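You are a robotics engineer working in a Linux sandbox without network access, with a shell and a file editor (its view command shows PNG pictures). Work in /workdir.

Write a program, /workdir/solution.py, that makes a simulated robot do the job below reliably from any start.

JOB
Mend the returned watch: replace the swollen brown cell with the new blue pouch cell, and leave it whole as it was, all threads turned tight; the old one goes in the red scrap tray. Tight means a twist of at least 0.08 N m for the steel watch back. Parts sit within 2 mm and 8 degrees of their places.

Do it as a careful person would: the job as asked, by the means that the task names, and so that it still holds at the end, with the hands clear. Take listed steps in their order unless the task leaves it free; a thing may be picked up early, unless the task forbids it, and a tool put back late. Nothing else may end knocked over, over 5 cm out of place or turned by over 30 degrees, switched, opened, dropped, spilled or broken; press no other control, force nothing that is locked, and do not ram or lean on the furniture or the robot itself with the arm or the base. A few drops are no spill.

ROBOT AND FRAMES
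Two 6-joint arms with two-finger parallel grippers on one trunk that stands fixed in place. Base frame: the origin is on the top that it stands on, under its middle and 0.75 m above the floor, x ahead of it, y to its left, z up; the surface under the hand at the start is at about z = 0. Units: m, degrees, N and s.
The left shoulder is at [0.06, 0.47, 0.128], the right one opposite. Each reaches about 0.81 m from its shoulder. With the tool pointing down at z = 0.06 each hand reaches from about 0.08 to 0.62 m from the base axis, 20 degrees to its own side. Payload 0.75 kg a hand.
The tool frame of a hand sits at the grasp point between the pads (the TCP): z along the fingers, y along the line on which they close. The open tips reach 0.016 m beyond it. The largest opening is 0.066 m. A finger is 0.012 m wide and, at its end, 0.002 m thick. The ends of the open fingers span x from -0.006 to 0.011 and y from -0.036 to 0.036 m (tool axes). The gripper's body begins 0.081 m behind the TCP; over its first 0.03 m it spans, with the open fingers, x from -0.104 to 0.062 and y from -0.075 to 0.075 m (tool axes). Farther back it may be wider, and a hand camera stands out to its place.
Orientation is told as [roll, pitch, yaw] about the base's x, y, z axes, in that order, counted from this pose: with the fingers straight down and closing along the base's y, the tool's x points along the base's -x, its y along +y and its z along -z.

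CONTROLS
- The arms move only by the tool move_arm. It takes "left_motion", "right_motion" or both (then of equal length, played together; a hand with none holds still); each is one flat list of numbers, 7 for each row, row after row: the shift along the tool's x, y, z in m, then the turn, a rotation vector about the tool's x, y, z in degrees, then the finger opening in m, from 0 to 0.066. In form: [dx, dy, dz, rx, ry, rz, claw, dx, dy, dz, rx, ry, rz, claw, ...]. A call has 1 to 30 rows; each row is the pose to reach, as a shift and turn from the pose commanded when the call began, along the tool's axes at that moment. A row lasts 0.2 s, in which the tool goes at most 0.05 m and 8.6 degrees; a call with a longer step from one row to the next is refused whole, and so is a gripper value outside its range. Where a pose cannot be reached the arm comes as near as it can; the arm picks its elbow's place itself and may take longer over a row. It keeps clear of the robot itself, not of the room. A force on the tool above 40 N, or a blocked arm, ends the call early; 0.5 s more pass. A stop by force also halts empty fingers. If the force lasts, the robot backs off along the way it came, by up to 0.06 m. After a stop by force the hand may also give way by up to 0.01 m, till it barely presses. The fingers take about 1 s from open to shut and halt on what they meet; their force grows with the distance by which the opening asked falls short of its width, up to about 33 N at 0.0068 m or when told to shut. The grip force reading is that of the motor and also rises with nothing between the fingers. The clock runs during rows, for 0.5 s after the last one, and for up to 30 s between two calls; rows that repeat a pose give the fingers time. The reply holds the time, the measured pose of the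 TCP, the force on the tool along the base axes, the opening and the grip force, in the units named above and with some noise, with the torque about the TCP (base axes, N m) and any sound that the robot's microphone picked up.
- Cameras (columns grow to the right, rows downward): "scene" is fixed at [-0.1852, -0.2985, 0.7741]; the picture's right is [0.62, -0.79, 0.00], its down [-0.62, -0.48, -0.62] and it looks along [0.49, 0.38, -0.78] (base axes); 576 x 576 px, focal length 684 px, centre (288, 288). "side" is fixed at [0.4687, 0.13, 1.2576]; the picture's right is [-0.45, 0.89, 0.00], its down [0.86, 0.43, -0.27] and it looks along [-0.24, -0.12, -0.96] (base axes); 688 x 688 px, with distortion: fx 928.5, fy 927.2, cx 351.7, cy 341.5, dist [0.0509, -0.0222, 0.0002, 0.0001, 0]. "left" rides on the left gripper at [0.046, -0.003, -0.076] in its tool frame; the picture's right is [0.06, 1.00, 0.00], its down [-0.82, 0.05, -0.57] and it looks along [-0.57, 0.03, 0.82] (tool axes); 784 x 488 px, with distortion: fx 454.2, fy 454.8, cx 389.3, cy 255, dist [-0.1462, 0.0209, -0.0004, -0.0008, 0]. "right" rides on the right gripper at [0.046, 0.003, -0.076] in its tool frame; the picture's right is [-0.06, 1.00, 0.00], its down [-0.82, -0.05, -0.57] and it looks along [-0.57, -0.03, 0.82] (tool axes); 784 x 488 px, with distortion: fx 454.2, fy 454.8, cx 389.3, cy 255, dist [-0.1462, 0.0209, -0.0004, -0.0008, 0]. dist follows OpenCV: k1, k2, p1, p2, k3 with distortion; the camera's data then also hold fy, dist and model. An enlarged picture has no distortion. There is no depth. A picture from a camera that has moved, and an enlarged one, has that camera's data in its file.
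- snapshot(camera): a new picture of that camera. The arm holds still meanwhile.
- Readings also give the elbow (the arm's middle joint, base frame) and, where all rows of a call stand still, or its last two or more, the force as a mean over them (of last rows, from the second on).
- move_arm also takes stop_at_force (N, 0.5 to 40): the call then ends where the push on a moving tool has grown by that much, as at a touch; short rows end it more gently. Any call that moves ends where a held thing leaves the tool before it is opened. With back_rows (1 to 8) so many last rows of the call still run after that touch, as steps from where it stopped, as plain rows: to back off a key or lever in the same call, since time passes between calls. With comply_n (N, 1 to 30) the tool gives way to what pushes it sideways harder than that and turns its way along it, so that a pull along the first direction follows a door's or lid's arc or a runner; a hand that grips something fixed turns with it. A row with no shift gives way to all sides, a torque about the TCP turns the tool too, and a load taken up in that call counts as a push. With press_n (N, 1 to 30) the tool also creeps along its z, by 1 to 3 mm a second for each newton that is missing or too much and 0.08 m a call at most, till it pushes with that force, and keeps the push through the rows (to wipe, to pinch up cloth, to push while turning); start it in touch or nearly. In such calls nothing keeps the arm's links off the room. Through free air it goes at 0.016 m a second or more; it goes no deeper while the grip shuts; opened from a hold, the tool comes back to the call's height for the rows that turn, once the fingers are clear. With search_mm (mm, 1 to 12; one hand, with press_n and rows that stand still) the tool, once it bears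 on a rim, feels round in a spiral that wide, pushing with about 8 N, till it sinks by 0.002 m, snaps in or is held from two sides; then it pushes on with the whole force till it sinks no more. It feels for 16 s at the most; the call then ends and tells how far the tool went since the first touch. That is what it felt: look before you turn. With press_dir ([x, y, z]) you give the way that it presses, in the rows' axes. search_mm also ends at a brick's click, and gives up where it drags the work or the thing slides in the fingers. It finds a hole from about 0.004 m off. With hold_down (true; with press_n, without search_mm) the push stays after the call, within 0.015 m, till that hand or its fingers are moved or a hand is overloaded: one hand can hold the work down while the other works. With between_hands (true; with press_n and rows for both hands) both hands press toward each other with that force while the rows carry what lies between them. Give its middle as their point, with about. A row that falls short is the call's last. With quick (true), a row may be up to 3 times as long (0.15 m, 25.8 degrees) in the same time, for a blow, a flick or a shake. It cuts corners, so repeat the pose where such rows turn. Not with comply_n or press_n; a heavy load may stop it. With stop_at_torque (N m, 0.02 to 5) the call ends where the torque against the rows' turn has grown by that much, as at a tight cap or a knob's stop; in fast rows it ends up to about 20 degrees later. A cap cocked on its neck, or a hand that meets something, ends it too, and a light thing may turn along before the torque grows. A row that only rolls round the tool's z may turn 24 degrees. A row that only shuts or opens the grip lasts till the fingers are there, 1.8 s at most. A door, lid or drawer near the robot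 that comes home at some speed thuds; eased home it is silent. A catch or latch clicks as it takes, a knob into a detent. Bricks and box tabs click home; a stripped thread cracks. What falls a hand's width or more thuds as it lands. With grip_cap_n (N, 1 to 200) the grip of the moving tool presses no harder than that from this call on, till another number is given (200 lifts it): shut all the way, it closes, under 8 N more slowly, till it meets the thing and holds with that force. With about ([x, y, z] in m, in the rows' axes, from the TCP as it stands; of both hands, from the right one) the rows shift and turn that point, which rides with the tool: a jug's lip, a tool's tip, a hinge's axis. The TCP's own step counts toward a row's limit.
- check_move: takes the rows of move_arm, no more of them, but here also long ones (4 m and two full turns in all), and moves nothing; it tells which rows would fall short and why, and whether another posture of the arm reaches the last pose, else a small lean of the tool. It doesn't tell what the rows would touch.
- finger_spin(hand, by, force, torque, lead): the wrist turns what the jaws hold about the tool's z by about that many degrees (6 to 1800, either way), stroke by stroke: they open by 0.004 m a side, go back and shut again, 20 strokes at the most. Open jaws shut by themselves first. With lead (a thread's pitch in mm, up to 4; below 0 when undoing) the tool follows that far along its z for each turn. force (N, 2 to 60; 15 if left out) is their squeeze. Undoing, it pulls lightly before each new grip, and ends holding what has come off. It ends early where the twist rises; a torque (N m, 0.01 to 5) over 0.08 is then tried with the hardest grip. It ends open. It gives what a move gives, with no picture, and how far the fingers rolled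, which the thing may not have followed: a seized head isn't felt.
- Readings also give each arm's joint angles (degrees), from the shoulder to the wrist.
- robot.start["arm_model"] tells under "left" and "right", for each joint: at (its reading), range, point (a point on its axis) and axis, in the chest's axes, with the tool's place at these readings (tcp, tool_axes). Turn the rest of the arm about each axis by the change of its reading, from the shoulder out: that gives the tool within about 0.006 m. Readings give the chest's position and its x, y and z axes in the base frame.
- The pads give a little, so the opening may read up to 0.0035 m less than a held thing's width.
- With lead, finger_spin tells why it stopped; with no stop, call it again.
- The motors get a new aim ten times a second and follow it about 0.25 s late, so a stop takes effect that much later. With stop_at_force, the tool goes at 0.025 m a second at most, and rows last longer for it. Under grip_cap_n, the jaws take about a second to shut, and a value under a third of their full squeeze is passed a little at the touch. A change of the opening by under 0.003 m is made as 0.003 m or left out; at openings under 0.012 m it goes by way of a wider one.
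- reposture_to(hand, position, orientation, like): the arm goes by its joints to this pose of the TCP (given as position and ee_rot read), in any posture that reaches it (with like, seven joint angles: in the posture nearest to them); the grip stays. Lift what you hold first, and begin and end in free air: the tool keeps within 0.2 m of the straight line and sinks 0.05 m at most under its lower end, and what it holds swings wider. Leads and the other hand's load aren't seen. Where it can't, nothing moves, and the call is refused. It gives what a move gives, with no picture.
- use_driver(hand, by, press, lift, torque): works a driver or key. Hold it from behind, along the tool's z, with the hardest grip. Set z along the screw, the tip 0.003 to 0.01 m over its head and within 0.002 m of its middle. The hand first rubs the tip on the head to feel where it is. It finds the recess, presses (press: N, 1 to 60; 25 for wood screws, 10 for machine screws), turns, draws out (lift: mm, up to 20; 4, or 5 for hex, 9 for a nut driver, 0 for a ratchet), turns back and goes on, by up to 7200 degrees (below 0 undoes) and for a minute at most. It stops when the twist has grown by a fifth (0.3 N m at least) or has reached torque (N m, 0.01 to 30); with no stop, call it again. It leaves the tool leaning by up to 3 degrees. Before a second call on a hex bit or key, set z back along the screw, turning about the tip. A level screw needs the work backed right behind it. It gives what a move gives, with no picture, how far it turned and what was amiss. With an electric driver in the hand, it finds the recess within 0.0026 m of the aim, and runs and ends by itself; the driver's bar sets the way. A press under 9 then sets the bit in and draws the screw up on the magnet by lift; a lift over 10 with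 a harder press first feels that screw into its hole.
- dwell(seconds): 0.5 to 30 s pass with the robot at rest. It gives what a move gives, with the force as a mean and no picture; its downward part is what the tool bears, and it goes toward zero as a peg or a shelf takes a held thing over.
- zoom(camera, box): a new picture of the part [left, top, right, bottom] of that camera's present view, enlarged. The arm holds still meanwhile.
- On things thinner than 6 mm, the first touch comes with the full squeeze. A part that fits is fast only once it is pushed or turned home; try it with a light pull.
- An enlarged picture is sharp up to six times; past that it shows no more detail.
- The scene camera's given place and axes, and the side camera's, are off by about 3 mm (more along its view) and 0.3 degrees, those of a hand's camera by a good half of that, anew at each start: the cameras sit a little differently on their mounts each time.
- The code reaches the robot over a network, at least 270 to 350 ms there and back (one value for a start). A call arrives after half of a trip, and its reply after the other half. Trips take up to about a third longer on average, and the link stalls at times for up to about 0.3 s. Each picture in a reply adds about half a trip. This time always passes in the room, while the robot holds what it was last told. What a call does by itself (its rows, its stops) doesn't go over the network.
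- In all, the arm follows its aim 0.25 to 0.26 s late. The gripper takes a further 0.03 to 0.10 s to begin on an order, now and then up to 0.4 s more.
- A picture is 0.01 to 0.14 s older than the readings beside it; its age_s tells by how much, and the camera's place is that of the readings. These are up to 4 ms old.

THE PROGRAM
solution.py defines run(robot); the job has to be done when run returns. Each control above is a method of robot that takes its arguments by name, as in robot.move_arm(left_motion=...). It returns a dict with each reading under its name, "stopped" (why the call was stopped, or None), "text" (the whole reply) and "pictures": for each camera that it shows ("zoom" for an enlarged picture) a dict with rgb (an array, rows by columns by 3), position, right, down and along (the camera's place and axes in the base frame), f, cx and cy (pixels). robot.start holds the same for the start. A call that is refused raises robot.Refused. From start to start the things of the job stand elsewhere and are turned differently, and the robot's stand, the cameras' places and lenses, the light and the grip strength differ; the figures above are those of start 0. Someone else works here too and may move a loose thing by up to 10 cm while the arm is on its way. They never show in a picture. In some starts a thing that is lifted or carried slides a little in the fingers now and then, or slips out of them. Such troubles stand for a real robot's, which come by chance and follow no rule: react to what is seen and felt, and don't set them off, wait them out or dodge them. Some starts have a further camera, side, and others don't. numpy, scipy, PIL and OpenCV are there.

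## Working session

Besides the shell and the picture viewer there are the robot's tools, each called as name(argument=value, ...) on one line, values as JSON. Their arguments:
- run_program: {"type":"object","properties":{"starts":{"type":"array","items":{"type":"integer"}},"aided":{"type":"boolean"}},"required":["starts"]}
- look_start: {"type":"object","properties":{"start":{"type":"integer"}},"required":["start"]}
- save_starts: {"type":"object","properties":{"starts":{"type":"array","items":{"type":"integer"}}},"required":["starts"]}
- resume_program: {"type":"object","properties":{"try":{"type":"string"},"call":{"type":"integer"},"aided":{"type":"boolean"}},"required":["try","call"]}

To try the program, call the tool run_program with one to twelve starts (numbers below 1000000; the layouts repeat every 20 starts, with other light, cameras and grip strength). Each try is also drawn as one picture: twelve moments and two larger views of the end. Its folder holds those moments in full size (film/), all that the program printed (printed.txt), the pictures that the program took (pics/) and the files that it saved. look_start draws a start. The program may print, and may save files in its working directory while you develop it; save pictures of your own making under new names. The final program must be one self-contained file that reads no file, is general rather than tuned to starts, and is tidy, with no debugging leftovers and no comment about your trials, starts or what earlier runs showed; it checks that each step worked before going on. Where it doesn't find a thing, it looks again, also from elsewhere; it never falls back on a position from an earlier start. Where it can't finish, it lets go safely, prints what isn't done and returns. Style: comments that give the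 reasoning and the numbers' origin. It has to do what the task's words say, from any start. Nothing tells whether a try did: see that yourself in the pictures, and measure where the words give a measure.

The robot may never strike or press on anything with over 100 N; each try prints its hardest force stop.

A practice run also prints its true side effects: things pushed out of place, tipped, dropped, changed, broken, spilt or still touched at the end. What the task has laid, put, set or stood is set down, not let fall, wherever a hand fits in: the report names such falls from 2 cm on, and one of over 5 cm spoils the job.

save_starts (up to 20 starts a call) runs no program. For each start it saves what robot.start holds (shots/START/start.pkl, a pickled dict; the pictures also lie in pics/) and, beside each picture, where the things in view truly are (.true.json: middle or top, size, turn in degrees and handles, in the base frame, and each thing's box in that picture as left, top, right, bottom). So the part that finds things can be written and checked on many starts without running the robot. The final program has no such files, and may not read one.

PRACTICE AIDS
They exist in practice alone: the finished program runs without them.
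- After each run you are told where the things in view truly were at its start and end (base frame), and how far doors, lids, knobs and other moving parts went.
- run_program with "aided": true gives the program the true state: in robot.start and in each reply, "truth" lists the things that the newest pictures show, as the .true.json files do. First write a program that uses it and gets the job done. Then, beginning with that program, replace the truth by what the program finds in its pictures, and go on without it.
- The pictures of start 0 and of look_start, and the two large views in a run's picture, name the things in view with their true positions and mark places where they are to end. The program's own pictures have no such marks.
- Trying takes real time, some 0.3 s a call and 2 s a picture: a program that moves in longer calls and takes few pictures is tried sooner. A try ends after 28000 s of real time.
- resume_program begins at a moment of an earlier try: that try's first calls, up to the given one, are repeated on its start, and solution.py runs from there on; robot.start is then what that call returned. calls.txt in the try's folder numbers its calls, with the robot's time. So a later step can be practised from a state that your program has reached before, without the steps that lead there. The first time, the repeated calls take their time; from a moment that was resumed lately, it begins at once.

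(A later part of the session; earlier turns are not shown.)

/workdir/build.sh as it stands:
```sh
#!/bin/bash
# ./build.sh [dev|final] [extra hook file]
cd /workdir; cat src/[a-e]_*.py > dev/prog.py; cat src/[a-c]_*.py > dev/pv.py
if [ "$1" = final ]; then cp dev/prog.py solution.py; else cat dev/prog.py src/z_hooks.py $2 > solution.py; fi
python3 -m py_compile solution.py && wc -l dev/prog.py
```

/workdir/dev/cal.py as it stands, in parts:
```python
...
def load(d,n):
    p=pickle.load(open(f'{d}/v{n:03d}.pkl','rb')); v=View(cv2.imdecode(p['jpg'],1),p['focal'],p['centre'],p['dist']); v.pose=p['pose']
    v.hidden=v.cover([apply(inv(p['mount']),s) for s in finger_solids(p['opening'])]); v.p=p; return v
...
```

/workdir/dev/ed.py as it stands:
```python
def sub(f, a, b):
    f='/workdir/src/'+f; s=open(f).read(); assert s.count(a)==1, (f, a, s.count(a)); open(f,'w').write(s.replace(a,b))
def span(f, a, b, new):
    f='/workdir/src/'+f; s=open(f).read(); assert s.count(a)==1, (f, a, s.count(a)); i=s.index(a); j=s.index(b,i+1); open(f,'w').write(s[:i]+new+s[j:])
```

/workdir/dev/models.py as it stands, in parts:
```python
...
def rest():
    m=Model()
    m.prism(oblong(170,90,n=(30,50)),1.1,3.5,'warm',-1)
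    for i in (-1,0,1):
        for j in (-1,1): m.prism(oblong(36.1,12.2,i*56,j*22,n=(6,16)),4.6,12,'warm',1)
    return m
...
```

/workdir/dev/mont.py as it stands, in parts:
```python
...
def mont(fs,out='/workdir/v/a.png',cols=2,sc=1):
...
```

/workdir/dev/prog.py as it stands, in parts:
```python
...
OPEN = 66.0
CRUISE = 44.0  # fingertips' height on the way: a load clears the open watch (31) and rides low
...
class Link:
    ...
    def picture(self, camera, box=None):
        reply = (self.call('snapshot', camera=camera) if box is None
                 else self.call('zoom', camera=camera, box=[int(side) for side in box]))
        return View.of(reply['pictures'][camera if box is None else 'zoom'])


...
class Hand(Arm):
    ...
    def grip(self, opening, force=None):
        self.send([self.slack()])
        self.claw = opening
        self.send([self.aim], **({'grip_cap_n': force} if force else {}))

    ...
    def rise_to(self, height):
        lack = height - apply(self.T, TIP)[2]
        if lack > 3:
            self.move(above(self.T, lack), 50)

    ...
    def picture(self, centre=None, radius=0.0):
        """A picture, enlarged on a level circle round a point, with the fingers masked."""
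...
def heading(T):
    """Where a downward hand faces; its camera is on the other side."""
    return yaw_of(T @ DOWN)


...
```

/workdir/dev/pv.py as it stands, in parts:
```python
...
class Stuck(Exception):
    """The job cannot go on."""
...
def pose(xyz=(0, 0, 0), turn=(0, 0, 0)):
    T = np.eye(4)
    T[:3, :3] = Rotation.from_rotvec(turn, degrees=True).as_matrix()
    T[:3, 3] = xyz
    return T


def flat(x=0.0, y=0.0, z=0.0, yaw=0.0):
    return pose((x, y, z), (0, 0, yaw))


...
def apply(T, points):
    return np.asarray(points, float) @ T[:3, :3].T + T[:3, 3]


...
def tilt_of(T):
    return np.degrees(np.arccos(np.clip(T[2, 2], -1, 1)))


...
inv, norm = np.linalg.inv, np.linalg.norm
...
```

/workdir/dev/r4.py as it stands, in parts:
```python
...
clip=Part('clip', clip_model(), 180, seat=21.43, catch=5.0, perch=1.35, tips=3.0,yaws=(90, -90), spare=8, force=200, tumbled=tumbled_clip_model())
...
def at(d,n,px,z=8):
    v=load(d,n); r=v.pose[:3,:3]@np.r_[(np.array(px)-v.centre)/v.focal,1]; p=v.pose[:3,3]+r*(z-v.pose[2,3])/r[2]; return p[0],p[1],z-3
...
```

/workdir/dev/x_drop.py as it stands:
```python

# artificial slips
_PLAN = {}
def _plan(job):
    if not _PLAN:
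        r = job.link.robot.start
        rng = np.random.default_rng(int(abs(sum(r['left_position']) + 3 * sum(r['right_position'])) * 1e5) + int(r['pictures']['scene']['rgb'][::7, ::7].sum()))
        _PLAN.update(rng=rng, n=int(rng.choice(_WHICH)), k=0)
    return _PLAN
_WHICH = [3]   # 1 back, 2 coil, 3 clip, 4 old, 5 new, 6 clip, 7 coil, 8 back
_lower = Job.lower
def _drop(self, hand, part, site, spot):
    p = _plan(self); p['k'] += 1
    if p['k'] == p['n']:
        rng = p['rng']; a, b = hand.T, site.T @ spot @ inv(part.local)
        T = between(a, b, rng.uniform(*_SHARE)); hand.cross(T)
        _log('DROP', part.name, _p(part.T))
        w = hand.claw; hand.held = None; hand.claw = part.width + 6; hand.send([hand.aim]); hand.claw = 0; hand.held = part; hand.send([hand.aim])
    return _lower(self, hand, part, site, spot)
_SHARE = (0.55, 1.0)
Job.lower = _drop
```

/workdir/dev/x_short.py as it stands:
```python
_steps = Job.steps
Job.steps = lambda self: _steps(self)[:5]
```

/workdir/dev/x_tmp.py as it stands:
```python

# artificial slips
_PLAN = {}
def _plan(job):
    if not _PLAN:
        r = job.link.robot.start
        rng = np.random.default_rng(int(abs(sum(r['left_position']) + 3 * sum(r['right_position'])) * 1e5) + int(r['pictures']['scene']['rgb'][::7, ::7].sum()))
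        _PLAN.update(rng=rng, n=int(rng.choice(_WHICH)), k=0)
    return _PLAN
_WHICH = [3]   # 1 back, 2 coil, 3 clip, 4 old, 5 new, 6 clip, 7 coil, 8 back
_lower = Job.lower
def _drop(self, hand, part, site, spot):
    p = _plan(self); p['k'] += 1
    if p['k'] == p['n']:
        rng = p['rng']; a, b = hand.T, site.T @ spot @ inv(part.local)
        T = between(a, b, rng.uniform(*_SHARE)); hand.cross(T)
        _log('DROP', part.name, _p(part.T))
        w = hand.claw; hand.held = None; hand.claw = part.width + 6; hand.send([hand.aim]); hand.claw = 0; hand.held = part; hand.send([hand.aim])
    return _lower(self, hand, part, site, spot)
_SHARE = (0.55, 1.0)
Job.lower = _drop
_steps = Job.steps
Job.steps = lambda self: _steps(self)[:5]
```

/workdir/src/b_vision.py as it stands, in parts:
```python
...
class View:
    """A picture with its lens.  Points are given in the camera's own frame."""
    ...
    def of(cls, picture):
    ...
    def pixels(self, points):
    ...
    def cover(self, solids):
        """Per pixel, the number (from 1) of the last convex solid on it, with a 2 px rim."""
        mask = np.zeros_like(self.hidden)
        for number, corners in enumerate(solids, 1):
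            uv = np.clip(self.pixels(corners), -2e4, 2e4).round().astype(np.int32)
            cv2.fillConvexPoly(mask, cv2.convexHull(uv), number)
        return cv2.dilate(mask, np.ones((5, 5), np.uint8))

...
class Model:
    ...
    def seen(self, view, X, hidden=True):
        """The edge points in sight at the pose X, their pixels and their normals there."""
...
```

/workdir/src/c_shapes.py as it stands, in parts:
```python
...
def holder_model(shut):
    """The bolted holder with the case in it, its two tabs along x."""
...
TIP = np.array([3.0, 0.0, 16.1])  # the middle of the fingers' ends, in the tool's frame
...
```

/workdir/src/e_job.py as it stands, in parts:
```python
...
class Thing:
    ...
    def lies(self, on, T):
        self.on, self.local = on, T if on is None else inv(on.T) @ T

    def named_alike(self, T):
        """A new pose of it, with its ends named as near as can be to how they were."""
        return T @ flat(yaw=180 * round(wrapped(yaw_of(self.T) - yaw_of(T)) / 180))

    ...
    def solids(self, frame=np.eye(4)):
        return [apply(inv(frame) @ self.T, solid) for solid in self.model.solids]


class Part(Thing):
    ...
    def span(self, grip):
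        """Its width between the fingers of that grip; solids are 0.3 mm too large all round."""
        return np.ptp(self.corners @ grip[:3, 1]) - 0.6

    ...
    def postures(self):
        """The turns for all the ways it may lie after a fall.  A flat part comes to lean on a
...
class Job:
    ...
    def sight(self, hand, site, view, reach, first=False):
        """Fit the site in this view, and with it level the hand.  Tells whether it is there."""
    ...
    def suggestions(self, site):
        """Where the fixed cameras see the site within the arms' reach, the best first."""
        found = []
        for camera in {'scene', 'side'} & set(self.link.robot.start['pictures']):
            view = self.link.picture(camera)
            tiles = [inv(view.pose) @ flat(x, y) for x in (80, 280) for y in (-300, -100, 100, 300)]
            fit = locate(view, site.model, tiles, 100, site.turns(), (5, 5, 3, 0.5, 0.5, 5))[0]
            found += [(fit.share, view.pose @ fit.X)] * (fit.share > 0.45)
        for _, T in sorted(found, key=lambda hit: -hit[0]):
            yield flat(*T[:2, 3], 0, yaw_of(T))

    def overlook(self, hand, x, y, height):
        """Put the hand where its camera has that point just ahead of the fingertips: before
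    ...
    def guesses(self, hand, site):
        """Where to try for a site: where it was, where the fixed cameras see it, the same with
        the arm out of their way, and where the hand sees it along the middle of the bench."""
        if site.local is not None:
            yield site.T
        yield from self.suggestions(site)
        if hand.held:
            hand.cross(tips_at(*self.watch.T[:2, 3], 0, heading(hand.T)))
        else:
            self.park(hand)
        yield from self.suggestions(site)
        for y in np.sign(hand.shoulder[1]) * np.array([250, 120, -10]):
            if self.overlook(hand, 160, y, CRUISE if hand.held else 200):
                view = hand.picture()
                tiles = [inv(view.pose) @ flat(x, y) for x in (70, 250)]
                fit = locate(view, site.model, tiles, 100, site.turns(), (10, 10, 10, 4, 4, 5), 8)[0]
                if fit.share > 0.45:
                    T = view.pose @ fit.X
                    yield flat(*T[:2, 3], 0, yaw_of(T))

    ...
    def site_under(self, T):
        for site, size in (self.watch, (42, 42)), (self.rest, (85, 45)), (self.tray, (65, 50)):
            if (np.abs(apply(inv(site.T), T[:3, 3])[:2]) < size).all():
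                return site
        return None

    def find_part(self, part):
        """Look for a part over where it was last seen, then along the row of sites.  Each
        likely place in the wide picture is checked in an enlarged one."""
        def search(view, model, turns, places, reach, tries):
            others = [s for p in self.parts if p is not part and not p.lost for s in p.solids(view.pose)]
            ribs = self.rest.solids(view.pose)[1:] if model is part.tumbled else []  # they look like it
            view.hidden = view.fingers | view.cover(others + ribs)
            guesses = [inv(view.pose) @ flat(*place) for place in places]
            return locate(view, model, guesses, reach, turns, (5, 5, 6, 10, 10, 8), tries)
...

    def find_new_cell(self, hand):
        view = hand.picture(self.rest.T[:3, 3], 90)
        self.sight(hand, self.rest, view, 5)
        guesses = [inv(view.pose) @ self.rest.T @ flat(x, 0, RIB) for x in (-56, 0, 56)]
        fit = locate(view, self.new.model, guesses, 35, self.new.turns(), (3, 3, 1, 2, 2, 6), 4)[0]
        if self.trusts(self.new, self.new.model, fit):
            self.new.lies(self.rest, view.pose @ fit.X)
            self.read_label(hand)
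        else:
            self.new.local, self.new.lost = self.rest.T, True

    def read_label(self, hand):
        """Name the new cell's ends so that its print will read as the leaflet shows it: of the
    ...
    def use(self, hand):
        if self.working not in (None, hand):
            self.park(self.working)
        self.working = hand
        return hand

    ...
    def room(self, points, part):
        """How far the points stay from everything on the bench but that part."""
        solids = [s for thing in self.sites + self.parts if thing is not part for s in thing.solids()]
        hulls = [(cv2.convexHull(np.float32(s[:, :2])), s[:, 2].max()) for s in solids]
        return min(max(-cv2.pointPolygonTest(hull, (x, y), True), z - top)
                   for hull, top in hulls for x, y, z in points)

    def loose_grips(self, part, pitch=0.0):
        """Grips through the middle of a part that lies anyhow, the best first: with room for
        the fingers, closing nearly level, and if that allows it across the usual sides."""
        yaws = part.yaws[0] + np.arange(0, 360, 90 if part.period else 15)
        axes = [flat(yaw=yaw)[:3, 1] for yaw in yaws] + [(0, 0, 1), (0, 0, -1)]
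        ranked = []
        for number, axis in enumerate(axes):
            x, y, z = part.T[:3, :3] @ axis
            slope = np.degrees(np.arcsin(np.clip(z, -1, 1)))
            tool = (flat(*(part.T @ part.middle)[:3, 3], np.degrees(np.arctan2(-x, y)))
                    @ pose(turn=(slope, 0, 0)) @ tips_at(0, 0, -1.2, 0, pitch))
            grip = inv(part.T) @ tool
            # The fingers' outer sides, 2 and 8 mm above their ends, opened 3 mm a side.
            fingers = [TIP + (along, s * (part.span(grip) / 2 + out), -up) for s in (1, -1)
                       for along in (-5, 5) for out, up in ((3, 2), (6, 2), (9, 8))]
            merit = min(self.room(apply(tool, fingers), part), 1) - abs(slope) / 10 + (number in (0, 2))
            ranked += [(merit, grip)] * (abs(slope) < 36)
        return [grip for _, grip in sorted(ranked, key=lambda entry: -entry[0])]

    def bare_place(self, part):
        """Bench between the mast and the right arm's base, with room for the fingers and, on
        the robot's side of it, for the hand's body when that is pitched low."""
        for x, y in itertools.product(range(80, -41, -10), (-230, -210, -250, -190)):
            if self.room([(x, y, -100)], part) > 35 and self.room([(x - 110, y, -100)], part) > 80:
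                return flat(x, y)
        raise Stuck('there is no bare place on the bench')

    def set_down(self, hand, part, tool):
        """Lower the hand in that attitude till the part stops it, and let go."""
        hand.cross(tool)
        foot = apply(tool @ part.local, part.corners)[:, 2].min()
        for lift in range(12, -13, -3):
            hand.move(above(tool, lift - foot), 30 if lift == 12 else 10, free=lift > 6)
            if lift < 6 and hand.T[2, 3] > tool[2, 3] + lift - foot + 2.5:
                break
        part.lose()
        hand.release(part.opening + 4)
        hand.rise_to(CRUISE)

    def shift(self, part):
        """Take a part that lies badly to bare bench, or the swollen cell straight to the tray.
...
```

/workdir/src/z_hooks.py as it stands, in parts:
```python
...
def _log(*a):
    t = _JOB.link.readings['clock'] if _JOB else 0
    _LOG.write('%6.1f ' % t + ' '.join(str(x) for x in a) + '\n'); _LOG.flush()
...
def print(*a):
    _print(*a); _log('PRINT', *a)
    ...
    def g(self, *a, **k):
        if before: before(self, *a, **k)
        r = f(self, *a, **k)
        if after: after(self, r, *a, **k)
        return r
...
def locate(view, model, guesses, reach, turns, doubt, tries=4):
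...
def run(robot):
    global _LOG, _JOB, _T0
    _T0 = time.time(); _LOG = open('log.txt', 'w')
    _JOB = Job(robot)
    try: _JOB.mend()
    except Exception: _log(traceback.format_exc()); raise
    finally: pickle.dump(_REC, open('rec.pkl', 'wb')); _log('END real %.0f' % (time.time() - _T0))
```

```bash
cd /workdir; cat > dev/p1.py <<'E'
from ed import *
span('e_job.py','    def find_part(self, part):','    def find_new_cell(self, hand):','''    def sightings(self, view, part, places, reach, tries):
        """Shares and poses at which a strayed part may lie near the places, the best first.
        One that would be sunk in the bench or in another thing is a look-alike, such as a rib."""
        found = []
        for place in places:
            for fit in locate(view, part.tumbled or part.model, [inv(view.pose) @ flat(*place)], reach,
                              part.postures(), (5, 5, 6, 10, 10, 8), tries):
                T = view.pose @ fit.X
                top = apply(T, (0, 0, part.corners[:, 2].max()))
                if -3 < top[2] < 45 and fit.count > (90 if part.tumbled else 25) and self.room([top], part) > -2.5:
                    found.append((fit.share, T))
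        return sorted(found, key=lambda hit: -hit[0])

    def find_part(self, part):
        """Look for a part over where it was last seen, then along the row of sites.  The likely
        places in the wide picture are compared in enlarged ones."""
        last = part.T[:2, 3]
        for x, y in (last + (0, aside) for aside in (0, -70, 70, -140, 140)):
            hand = self.use(self.left if y > 90 else self.right)
            hand.rise_to(CRUISE)
            hand.grip(OPEN)
            if not self.overlook(hand, x, y, 90):
                continue
            view = hand.picture()
            self.sight(hand, min(self.sites, key=lambda site: norm(site.T[:2, 3] - (x, y))), view, 20)
            tiles = [(x + ahead, y, 6) for ahead in (0, -100, 100)] + [(x, y, 24)]
            places, found = [], [(0, None)]
            for share, T in self.sightings(view, part, tiles, 55, 10):
                place = (T @ part.middle)[:3, 3] - part.middle[:3, 3]
                if share > 0.5 and len(places) < 4 and all(norm(place - other) > 12 for other in places):
                    places.append(place)
                    found += self.sightings(hand.picture(place, part.model.radius + 15), part, [place], 10, 24)
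            share, T = max(found, key=lambda hit: hit[0])
            if share > 0.75:
                part.lies(self.site_under(T), part.named_alike(T))
                part.lost = False
                if part is self.new:
                    self.read_label(hand)
                return
        raise Stuck(f'the {part.name} is not to be seen')

''')
sub('e_job.py',"            ranked += [(merit, grip)] * (abs(slope) < 36)\n","            if abs(slope) < 36:\n                ranked.append((merit, grip))\n")
sub('e_job.py',"            found += [(fit.share, view.pose @ fit.X)] * (fit.share > 0.45)\n","            if fit.share > 0.45:\n                found.append((fit.share, view.pose @ fit.X))\n")
sub('z_hooks.py',"    except Exception: _log(traceback.format_exc()); raise\n","    except Exception as e: _log(traceback.format_exc()); print('CRASH', repr(e))\n")
E
python3 dev/p1.py; ./build.sh; cat > dev/r5.py <<'E'
from cal import *
import time
from multiprocessing import Pool
cv2.setNumThreads(1)
class R: pass
def job(v):
    r=R(); r.start=pickle.load(open('shots/0/start.pkl','rb')); j=Job(r); j.watch.model=holder_model(False)
    for t in j.sites+j.parts: t.local=v.p['things'][t.name]
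    return j
def one(a):
    d,n,true=a; v=load(d,n); j=job(v); part=j.clip
    j.rest.local=load(d,n+1).p['things']['parts rest']; v.pose=load(d,n+1).pose
    x,y=part.T[:2,3]; t0=time.time(); places=[]; out='%s true %s'%(d[-3:],true)
    for share,T in j.sightings(v,part,[(x+a,y,6) for a in (0,-100,100)]+[(x,y,24)],55,10):
        place=(T@part.middle)[:3,3]-part.middle[:3,3]
        if share>.5 and len(places)<4 and all(norm(place-o)>12 for o in places): places.append(place); out+=' | %.2f %s t%d'%(share,place.round(),tilt_of(T))
    return out+' %.0fs'%(time.time()-t0)
if __name__=='__main__':
    cases=[('runs/029_start400',47,(218,-245)),('runs/029_start407',47,(5,-183)),('runs/029_start412',47,(73,-144))]+[('runs/030_start%d'%s,29,t) for s,t in ((500,(268,-247)),(503,(202,-187)),(507,(89,-230)),(509,(145,-175,30)),(511,(141,-190)),(512,(116,-188)),(516,(105,-187,16)))]
    with Pool(2) as P:
        for o in P.map(one,cases): print(o)
    for s in range(20):
        import json
        d={}
        for f in glob.glob(f'shots/{s}/pics/*.true.json'):
            for t in json.load(open(f)): d[t['name']]=t
        j=job(load('runs/030_start500',29))
        for site,k in (j.rest,'small blue parts rest'),(j.watch,'round watch case'),(j.tray,'red scrap tray'): site.local=flat(*1e3*np.array(d[k]['centre'][:2]),0,d[k]['yaw'])
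        for p in j.parts: p.local=j.rest.T
        try: print(s,j.bare_place(j.clip)[:2,3],end='; ')
        except Stuck: print(s,'none',end='; ')
E
python3 dev/r5.py
```

```text
1501 dev/prog.py
400 true (218, -245) | 0.80 [ 183. -255.   25.] t28 | 0.74 [ 222. -254.   26.] t143 | 0.67 [ 244. -270.    6.] t116 | 0.63 [ 234. -259.   25.] t19 7s
407 true (5, -183) | 0.69 [  58. -209.    7.] t128 | 0.64 [  55. -187.    6.] t130 | 0.63 [  41. -177.    5.] t87 | 0.51 [  15. -181.    5.] t88 6s
412 true (73, -144) | 0.96 [  73. -144.    2.] t2 | 0.81 [  92. -181.   24.] t151 | 0.76 [ 101. -180.    6.] t26 | 0.68 [  80. -174.   23.] t20 6s
500 true (268, -247) | 0.97 [ 268. -244.    6.] t177 | 0.83 [ 224. -256.   26.] t29 | 0.78 [ 243. -271.   10.] t29 | 0.77 [ 239. -264.   20.] t149 6s
503 true (202, -187) | 0.90 [ 201. -188.    5.] t169 | 0.71 [ 108. -171.    3.] t155 | 0.70 [ 184. -228.   29.] t14 | 0.65 [ 314. -159.    6.] t41 6s
507 true (89, -230) | 0.98 [  89. -228.    5.] t175 | 0.74 [  69. -254.   10.] t148 | 0.69 [  68. -242.   10.] t31 | 0.67 [  62. -222.   24.] t68 5s
509 true (145, -175, 30) | 0.95 [ 150. -191.   25.] t3 | 0.69 [ 200. -138.    5.] t74 | 0.65 [ 197. -150.    5.] t74 | 0.62 [ 104. -199.    5.] t77 6s
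511 true (141, -190) | 0.79 [ 138. -212.    3.] t25 | 0.79 [ 132. -210.   23.] t65 | 0.77 [ 141. -167.    3.] t32 | 0.76 [ 137. -225.    3.] t32 5s
512 true (116, -188) | 0.83 [ 113. -186.    8.] t20 | 0.74 [  90. -173.    6.] t18 | 0.72 [ 112. -215.    6.] t71 | 0.71 [ 107. -232.   22.] t31 6s
516 true (105, -187, 16) | 0.75 [  88. -188.    6.] t159 | 0.65 [  66. -219.    4.] t167 | 0.64 [ 114. -172.   19.] t23 | 0.61 [  64. -214.   21.] t165 6sTraceback (most recent call last):
  File "/workdir/dev/r5.py", line 26, in <module>
    for t in json.load(open(f)): d[t['name']]=t
                                   ~^^^^^^^^
TypeError: string indices must be integers, not 'str'
```

```bash
cd /workdir; cat > dev/r6.py <<'E'
from r5 import *
def one(a):
    d,n,true=a; v=load(d,n); j=job(v); part=j.clip
    j.rest.local=load(d,n+1).p['things']['parts rest']; v.pose=load(d,n+1).pose
    w=load(d,n+1)
    for t in j.sites+j.parts: t.local=w.p['things'][t.name]
    known=v.cover([s for t in j.sites+j.parts if t is not part for s in t.solids(v.pose)])
    band=(known!=cv2.erode(known,np.ones((7,7),np.uint8))).astype(np.uint8)
    v.hidden=v.hidden|band
    x,y=part.T[:2,3]; t0=time.time(); places=[]; out='%s true %s'%(d[-3:],true)
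    fits=[f for pl in [(x+a,y,6) for a in (0,-100,100)]+[(x,y,24)] for f in locate(v,part.tumbled,[inv(v.pose)@flat(*pl)],55,part.postures(),(5,5,6,10,10,8),10)]
    im=v.rgb.copy(); im[band>0]//=2
    for f in sorted(fits,key=lambda f:-f.merit):
        T=v.pose@f.X; place=(T@part.middle)[:3,3]-part.middle[:3,3]
        if len(places)<4 and all(norm(place-o)>12 for o in places):
            places.append(place); out+=' | %.2f n%d %s t%d'%(f.share,f.count,place.round(),tilt_of(T))
            cv2.putText(im,str(len(places)),tuple(v.pixels((f.X@part.middle)[:3,3]).astype(int)),0,.5,(0,255,0))
    return out+' %.0fs'%(time.time()-t0),im[:330,100:700]
if __name__=='__main__':
    cases=[('runs/029_start400',47,(218,-245)),('runs/029_start407',47,(5,-183)),('runs/029_start412',47,(73,-144))]+[('runs/030_start%d'%s,29,t) for s,t in ((500,(268,-247)),(503,(202,-187)),(507,(89,-230)),(509,(145,-175,30)),(511,(141,-190)),(512,(116,-188)),(516,(105,-187,16)))]
    with Pool(2) as P: res=P.map(one,cases)
    for o,_ in res: print(o)
    from mont import mont
    mont([res[k][1] for k in (0,1,6,7,8,9)],cols=2,sc=1.1)
E
python3 dev/r6.py
```

```text
400 true (218, -245) | 0.75 n159 [ 212. -242.   24.] t160 | 0.69 n151 [ 218. -249.    6.] t175 | 0.68 n139 [ 206. -244.    6.] t21 | 0.61 n130 [ 199. -239.   24.] t31 7s
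407 true (5, -183) | 0.77 n162 [ 121. -145.    6.] t29 | 0.68 n150 [  13. -213.    6.] t152 | 0.67 n124 [  -4. -206.   24.] t92 | 0.62 n128 [  59. -209.    6.] t156 7s
412 true (73, -144) | 0.96 n213 [  73. -144.    2.] t2 | 0.73 n165 [  67. -149.   22.] t142 | 0.67 n148 [ 239. -185.    6.] t52 | 0.73 n89 [  40. -203.    5.] t99 6s
500 true (268, -247) | 0.94 n213 [ 267. -244.    7.] t172 | 0.77 n173 [ 262. -240.   20.] t170 | 0.66 n133 [ 178. -282.    6.] t144 | 0.58 n102 [ 190. -295.    3.] t5 7s
503 true (202, -187) | 0.90 n181 [ 202. -188.    4.] t170 | 0.69 n150 [ 195. -200.   25.] t165 | 0.68 n145 [ 195. -159.    5.] t10 | 0.66 n141 [ 196. -215.   26.] t11 6s
507 true (89, -230) | 0.98 n220 [  89. -228.    5.] t175 | 0.71 n158 [  83. -230.   21.] t56 | 0.36 n73 [  30. -259.    5.] t114 | 0.29 n48 [  32. -247.    5.] t94 6s
509 true (145, -175, 30) | 0.95 n176 [ 150. -191.   25.] t3 | 0.74 n162 [ 157. -184.    8.] t37 | 0.68 n151 [ 149. -195.    7.] t33 | 0.57 n129 [ 301. -237.    6.] t125 6s
511 true (141, -190) | 0.82 n149 [ 142. -189.    4.] t150 | 0.75 n151 [ 138. -212.    4.] t35 | 0.72 n157 [ 129. -208.   24.] t32 | 0.74 n149 [ 134. -189.   23.] t30 6s
512 true (116, -188) | 0.86 n184 [ 113. -186.    8.] t20 | 0.73 n158 [ 108. -186.   24.] t155 | 0.69 n153 [ 240. -189.    6.] t2 | 0.41 n83 [  66. -243.    5.] t89 7s
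516 true (105, -187, 16) | 0.63 n123 [ 121. -199.    6.] t84 | 0.59 n110 [ 186. -156.    6.] t70 | 0.52 n109 [ 148. -167.    6.] t31 | 0.48 n98 [ 112. -198.   23.] t88 7s
```

View /workdir/v/a.png

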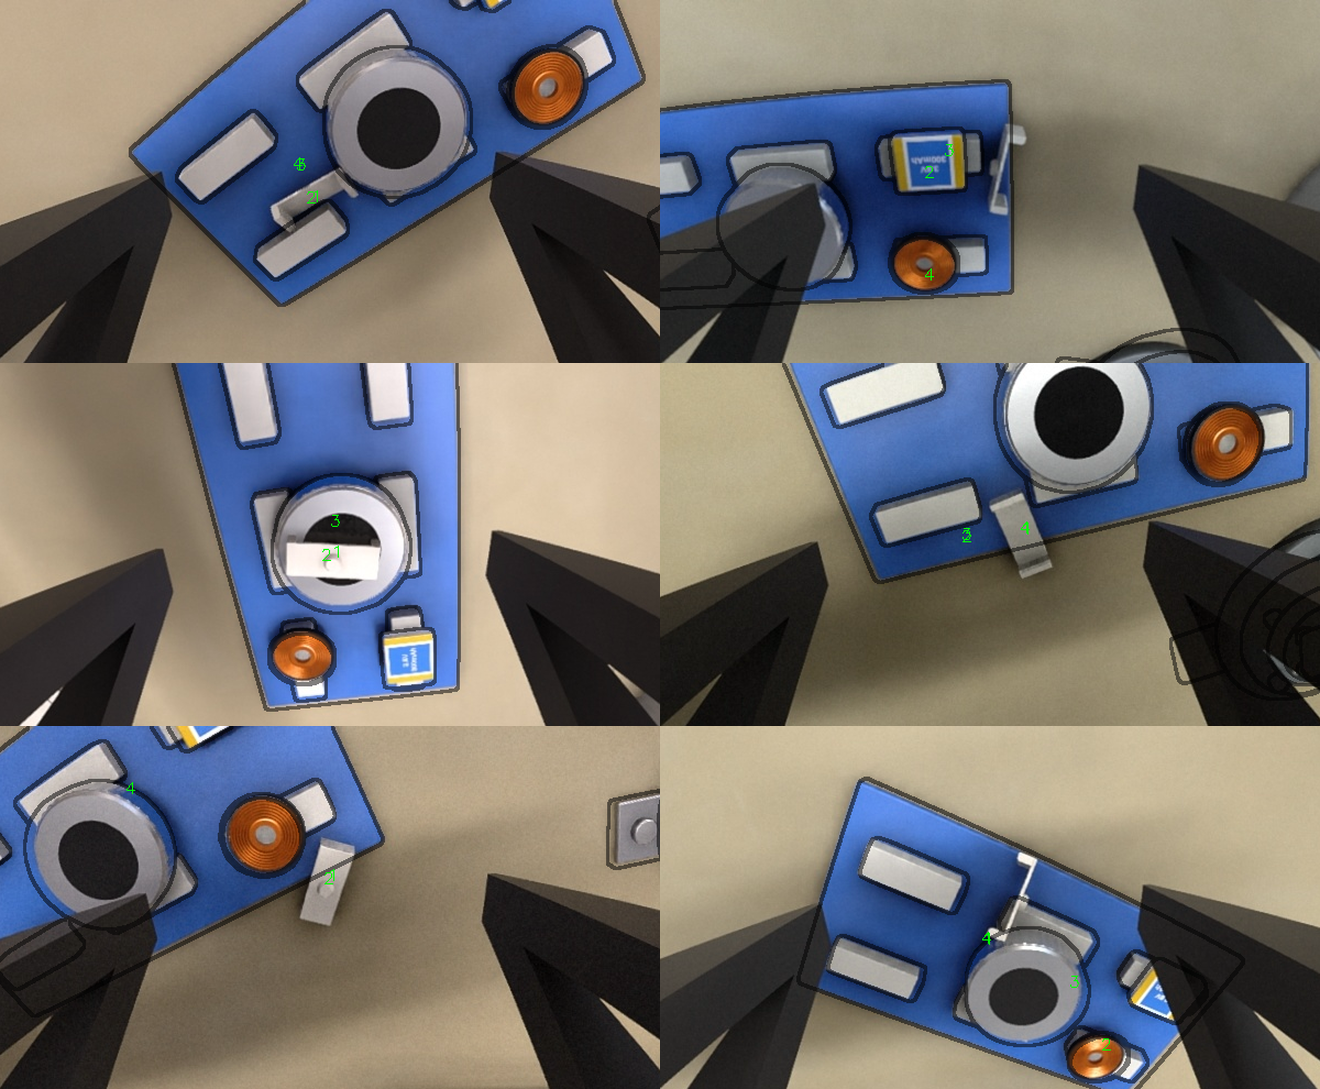

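```bash
cd /workdir; cat > dev/r7.py <<'E'
from r5 import *
from r4 import at
def one(a):
    d,n,px,mode=a; v=load(d,n); j=job(v); part=j.clip; true=np.array(at(d,n,px))
    c=np.array(at(d,n,(392,244))); c=np.r_[true[:2]+np.clip(c[:2]-true[:2],-22,22),6]; t0=time.time()
    if mode:
        known=v.cover([s for t in j.sites+j.parts if t is not part for s in t.solids(v.pose)])
        k=5+int(v.focal[0]/200*1.0)
        v.hidden=v.hidden|(known!=cv2.erode(known,np.ones((k,k),np.uint8))).astype(np.uint8)
    hits=j.sightings(v,part,[c],27,24); out='%s %d mode %d f %.0f'%(d[-3:],n,mode,v.focal[0]); seen=[]
    for s,T in hits:
        p=(T@part.middle)[:3,3]
        if all(norm(p-o)>10 for o in seen) and len(seen)<3: seen.append(p); out+=' | %.2f d%.0f z%.0f t%.0f'%(s,norm(p[:2]-true[:2]),p[2],tilt_of(T))
    return out+' %.0fs'%(time.time()-t0)
if __name__=='__main__':
    cs=[('runs/029_start400',48,(370,400)),('runs/029_start407',48,(470,300)),('runs/029_start412',48,(670,150)),('runs/030_start511',30,(378,300)),('runs/030_start512',30,(385,295)),('runs/030_start516',30,(390,250)),('runs/030_start509',30,(390,250))]
    with Pool(2) as P:
        for o in P.map(one,[c+(m,) for c in cs for m in (0,1)]): print(o)
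E
python3 dev/r7.py
```

```text
400 48 mode 0 f 1130 | 0.87 d2 z10 t155 | 0.73 d34 z7 t23 | 0.71 d36 z19 t19 1s
400 48 mode 1 f 1130 | 0.80 d1 z10 t178 | 0.64 d14 z9 t21 | 0.58 d14 z8 t63 1s
407 48 mode 0 f 1172 | 0.72 d18 z9 t89 | 0.51 d4 z10 t89 1s
407 48 mode 1 f 1172 | 0.81 d0 z10 t89 | 0.62 d22 z13 t27 | 0.56 d40 z8 t91 1s
412 48 mode 0 f 1169 | 0.96 d1 z4 t2 | 0.73 d46 z5 t149 | 0.73 d30 z9 t92 1s
412 48 mode 1 f 1169 | 0.96 d1 z4 t2 | 0.62 d13 z12 t20 1s
511 30 mode 0 f 1409 | 0.82 d22 z9 t24 | 0.81 d23 z10 t24 | 0.61 d5 z11 t90 1s
511 30 mode 1 f 1409 | 0.95 d1 z11 t179 1s
512 30 mode 0 f 1412 | 0.93 d1 z6 t14 | 0.77 d21 z6 t27 | 0.62 d14 z8 t118 1s
512 30 mode 1 f 1412 | 0.88 d1 z11 t166 | 0.61 d11 z7 t158 | 0.58 d13 z8 t25 1s
516 30 mode 0 f 1273 | 0.73 d20 z7 t164 | 0.62 d22 z9 t157 | 0.57 d19 z10 t153 1s
516 30 mode 1 f 1273 | 0.55 d36 z9 t152 1s
509 30 mode 0 f 1790 | 0.84 d11 z18 t10 | 0.75 d8 z8 t25 | 0.59 d26 z9 t28 1s
509 30 mode 1 f 1790 1s
```

```bash
cd /workdir; python3 - <<'E'
import sys; sys.path.insert(0,'dev')
from cal import *
for s,pts in (0,[(0,322),(175,460)]),(14,[(0,265),(340,460)]),(17,[(0,170),(135,460)]),(3,[(460,190),(205,460)]),(7,[(0,360),(150,460)]):
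    v=View.of(pickle.load(open(f'shots/{s}/start.pkl','rb'))['pictures']['scene'])
    for p in pts:
        r=v.pose[:3,:3]@np.r_[(np.array(p)/.8-v.centre)/v.focal,1]; print(s,(v.pose[:3,3]-r*v.pose[2,3]/r[2]).round(),end=' ')
    print()
E
cat > dev/p1.py <<'E'
from ed import *
span('e_job.py','    def sightings(self, view, part, places, reach, tries):','    def find_new_cell(self, hand):','''    def sighting(self, hand, part, place, reach):
        """The share and pose of the best match of a strayed part, lying anyhow near the place.
        In a wide search the known things' outlines are masked, since a rib looks like the clip."""
        view = hand.picture(place, part.model.radius + reach + 8)
        if reach > 10:
            known = view.cover([s for thing in self.sites + self.parts if thing is not part
                                for s in thing.solids(view.pose)])
            band = np.ones((5 + int(view.focal[0] / 200),) * 2, np.uint8)  # 1 mm at 200 mm
            view.hidden = view.fingers | (known != cv2.erode(known, band))
        guesses = [inv(view.pose) @ flat(*place) @ flat(z=lift) for lift in ((0, 16) if reach > 10 else [0])]
        fits = locate(view, part.tumbled or part.model, guesses, reach, part.postures(), (5, 5, 6, 10, 10, 8), 30)
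        fit = max(fits, key=lambda fit: fit.share * min(fit.count, 90 if part.tumbled else 35))
        return fit.share * (fit.count > (70 if part.tumbled else 25)), view.pose @ fit.X

    def find_part(self, part):
        """Search round where a part was last seen, then along the row of sites."""
        last, nearest_first = part.T[:2, 3], (0, -50, 50, -100, 100)
        for x, y in (last + (0, aside) for aside in (0, -75, 75, -150, 150)):
            hand = self.use(self.left if y > 90 else self.right)
            hand.rise_to(CRUISE)
            hand.grip(OPEN)
            if not self.overlook(hand, x, y, 90):
                continue
            self.sight(hand, min(self.sites, key=lambda site: norm(site.T[:2, 3] - (x, y))), hand.picture(), 20)
            hits = []
            for ahead, aside in itertools.product(nearest_first, nearest_first[:3]):
                hits.append(self.sighting(hand, part, (x + ahead, y + aside, 6), 27))
                if hits[-1][0] > 0.88:
                    break
            for _, T in sorted((hit for hit in hits if hit[0] > 0.65), key=lambda hit: -hit[0]):
                share, T = self.sighting(hand, part, (T @ part.middle)[:3, 3] - part.middle[:3, 3], 5)
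                if share > 0.78:
                    part.lies(self.site_under(T), part.named_alike(T))
                    part.lost = False
                    if part is self.new:
                        self.read_label(hand)
                    return
        raise Stuck(f'the {part.name} is not to be seen')

''')
sub('e_job.py','range(80, -41, -10), (-230, -210, -250, -190)','range(80, -61, -10), (-230, -210, -250, -190, -270)')
E
python3 dev/p1.py; ./build.sh; cat > dev/r8.py <<'E'
from r5 import *
import json
for s in range(20):
    d={}
    for f in glob.glob(f'shots/{s}/pics/*.true.json'):
        J=json.load(open(f))
        for t in J['things'] if isinstance(J,dict) else J: d[t['name']]=t
    j=job(load('runs/030_start500',29))
    for site,k in (j.rest,'small blue parts rest'),(j.watch,'round watch case'),(j.tray,'red scrap tray'): site.local=flat(*1e3*np.array(d[k]['centre'][:2]),0,d[k]['yaw'])
    for p in j.parts: p.local=j.rest.T
    try: print(s,j.bare_place(j.clip)[:2,3],end='; ')
    except Stuck: print(s,'none',end='; ')
# dry run of shift
j=job(load('runs/030_start511',30))
j.straddle=lambda h,p,g,spare: print('grip heading %.0f'%heading(p.T@g),'ends',g[0,1].round(1),'tips',apply(p.T@g,TIP))
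j.clasp=j.pull=lambda *a:None; j.use=lambda h:h; j.set_down=lambda h,p,t: print('   to',t[:3,3],heading(t))
P=j.bare_place(j.clip)
for T in flat(141,-190,14,4)@pose(turn=(180,0,0)), P@flat(z=9,yaw=92)@pose(turn=(180,0,0)), P@flat(z=6,yaw=-88)@pose(turn=(90,0,0)), flat(116,-188,3,151)@pose(turn=(0,-14,0)):
    j.clip.local=T; j.shift(j.clip)
for p in j.coil,j.new,j.back,j.old:
    p.local=flat(141,-190,8,4)@pose(turn=(25,0,0)); j.shift(p); p.local=flat(500,0)
E
python3 dev/r8.py
```

```text
0 [-74. 254.   0.] 0 [ -60. -105.    0.] 
14 [-91. 422.   0.] 14 [ -35. -335.    0.] 
17 [-225.  728.    0.] 17 [-196. -164.    0.] 
3 [-153. -637.    0.] 3 [-84. 237.   0.] 
7 [-228.  202.    0.] 7 [-208. -111.    0.] 
1499 dev/prog.py
0 [  80. -230.]; 1 [  70. -270.]; 2 [  80. -270.]; 3 [  70. -230.]; 4 [  80. -270.]; 5 [  80. -230.]; 6 [  80. -230.]; Traceback (most recent call last):
  File "/workdir/dev/r8.py", line 9, in <module>
    for site,k in (j.rest,'small blue parts rest'),(j.watch,'round watch case'),(j.tray,'red scrap tray'): site.local=flat(*1e3*np.array(d[k]['centre'][:2]),0,d[k]['yaw'])
                                                                                                                                         ~~~~^^^^^^^^^^
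KeyError: 'centre'
```

```bash
cd /workdir; cat > dev/p1.py <<'E'
from ed import *
span('e_job.py','    def bare_place(self, part):','    def set_down(','''    def bare_place(self, part):
        """Bench between the mast and the right arm's base, with room for the fingers and, on
        the robot's side, for the hand's body when that is pitched low.  The leaflet begins
        80 mm beyond the watch, and the bench ends 310 mm before it."""
        for x, y in itertools.product(self.watch.T[0, 3] - np.arange(100, 260, 10), (-230, -250, -210, -270)):
            if self.room([(x, y, -100)], part) > 35 and self.room([(x - 110, y, -100)], part) > 80:
                return flat(x, y)
        raise Stuck('there is no bare place on the bench')

''')
E
python3 dev/p1.py; ./build.sh; sed -i "s/for t in J\['things'\] if isinstance(J,dict) else J: d\[t\['name'\]\]=t/for t in J['things'] if isinstance(J,dict) else J:\n            if 'centre' in t: d[t['name']]=t/" dev/r8.py; python3 dev/r8.py
```

```text
1500 dev/prog.py
0 [ 120. -230.]; 1 [  70. -270.]; 2 [  70. -270.]; 3 [  70. -230.]; 4 [  70. -250.]; 5 [ 150. -210.]; 6 [  70. -230.]; Traceback (most recent call last):
  File "/workdir/dev/r8.py", line 10, in <module>
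    for site,k in (j.rest,'small blue parts rest'),(j.watch,'round watch case'),(j.tray,'red scrap tray'): site.local=flat(*1e3*np.array(d[k]['centre'][:2]),0,d[k]['yaw'])
                                                                                                                                         ~^^^
KeyError: 'red scrap tray'
```

```bash
cd /workdir; sed -i "s/site.local=flat(\*1e3\*np.array(d\[k\]\['centre'\]\[:2\]),0,d\[k\]\['yaw'\])/site.local=flat(*1e3*np.array(d[k]['centre'][:2]),0,d[k]['yaw']) if k in d else flat(120,130)/" dev/r8.py; python3 dev/r8.py
```

```text
0 [ 120. -230.]; 1 [  70. -270.]; 2 [  70. -270.]; 3 [  70. -230.]; 4 [  70. -250.]; 5 [ 150. -210.]; 6 [  70. -230.]; 7 [ -50. -250.]; 8 [  70. -230.]; 9 [  20. -230.]; 10 [ 100. -230.]; 11 [  50. -270.]; 12 [ -10. -250.]; 13 [  70. -230.]; 14 [  70. -210.]; 15 [  90. -230.]; 16 [  40. -270.]; 17 [  70. -230.]; 18 [ 170. -270.]; 19 [ 100. -210.]; grip heading 94 ends -1.0 tips [ 141.  -190.     9.6]
   to [  12.87 -270.     12.65] 0.0
grip heading 2 ends 1.0 tips [  23.27 -270.      4.6 ]
   to [  12.87 -270.     12.65] 0.0
grip heading 2 ends -1.0 tips [  20.07 -270.11    4.8 ]
   to [  12.87 -270.     12.65] 0.0
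grip heading -29 ends -0.0 tips [ 116.68 -188.38    4.9 ]
   to [  23.27 -267.     16.1 ] 89.99999999999999
grip heading 66 ends -0.9 tips [ 140.82 -190.66    8.46]
   to [  23.27 -267.     16.1 ] 89.99999999999999
grip heading 4 ends 0.0 tips [ 141.04 -190.55    9.18]
   to [  23.27 -267.     16.1 ] 89.99999999999999
grip heading 94 ends -1.0 tips [ 141.18 -192.63   12.46]
   to [  23.27 -267.     16.1 ] 89.99999999999999
grip heading 4 ends 0.0 tips [ 141.04 -190.55    9.18]
   to [132.28  73.6   16.1 ] 89.99999999999999
```

```bash
cd /workdir; cat dev/x_drop.py dev/x_short.py > dev/x_tmp.py; ./build.sh dev dev/x_tmp.py
```

```text
1500 dev/prog.py
```

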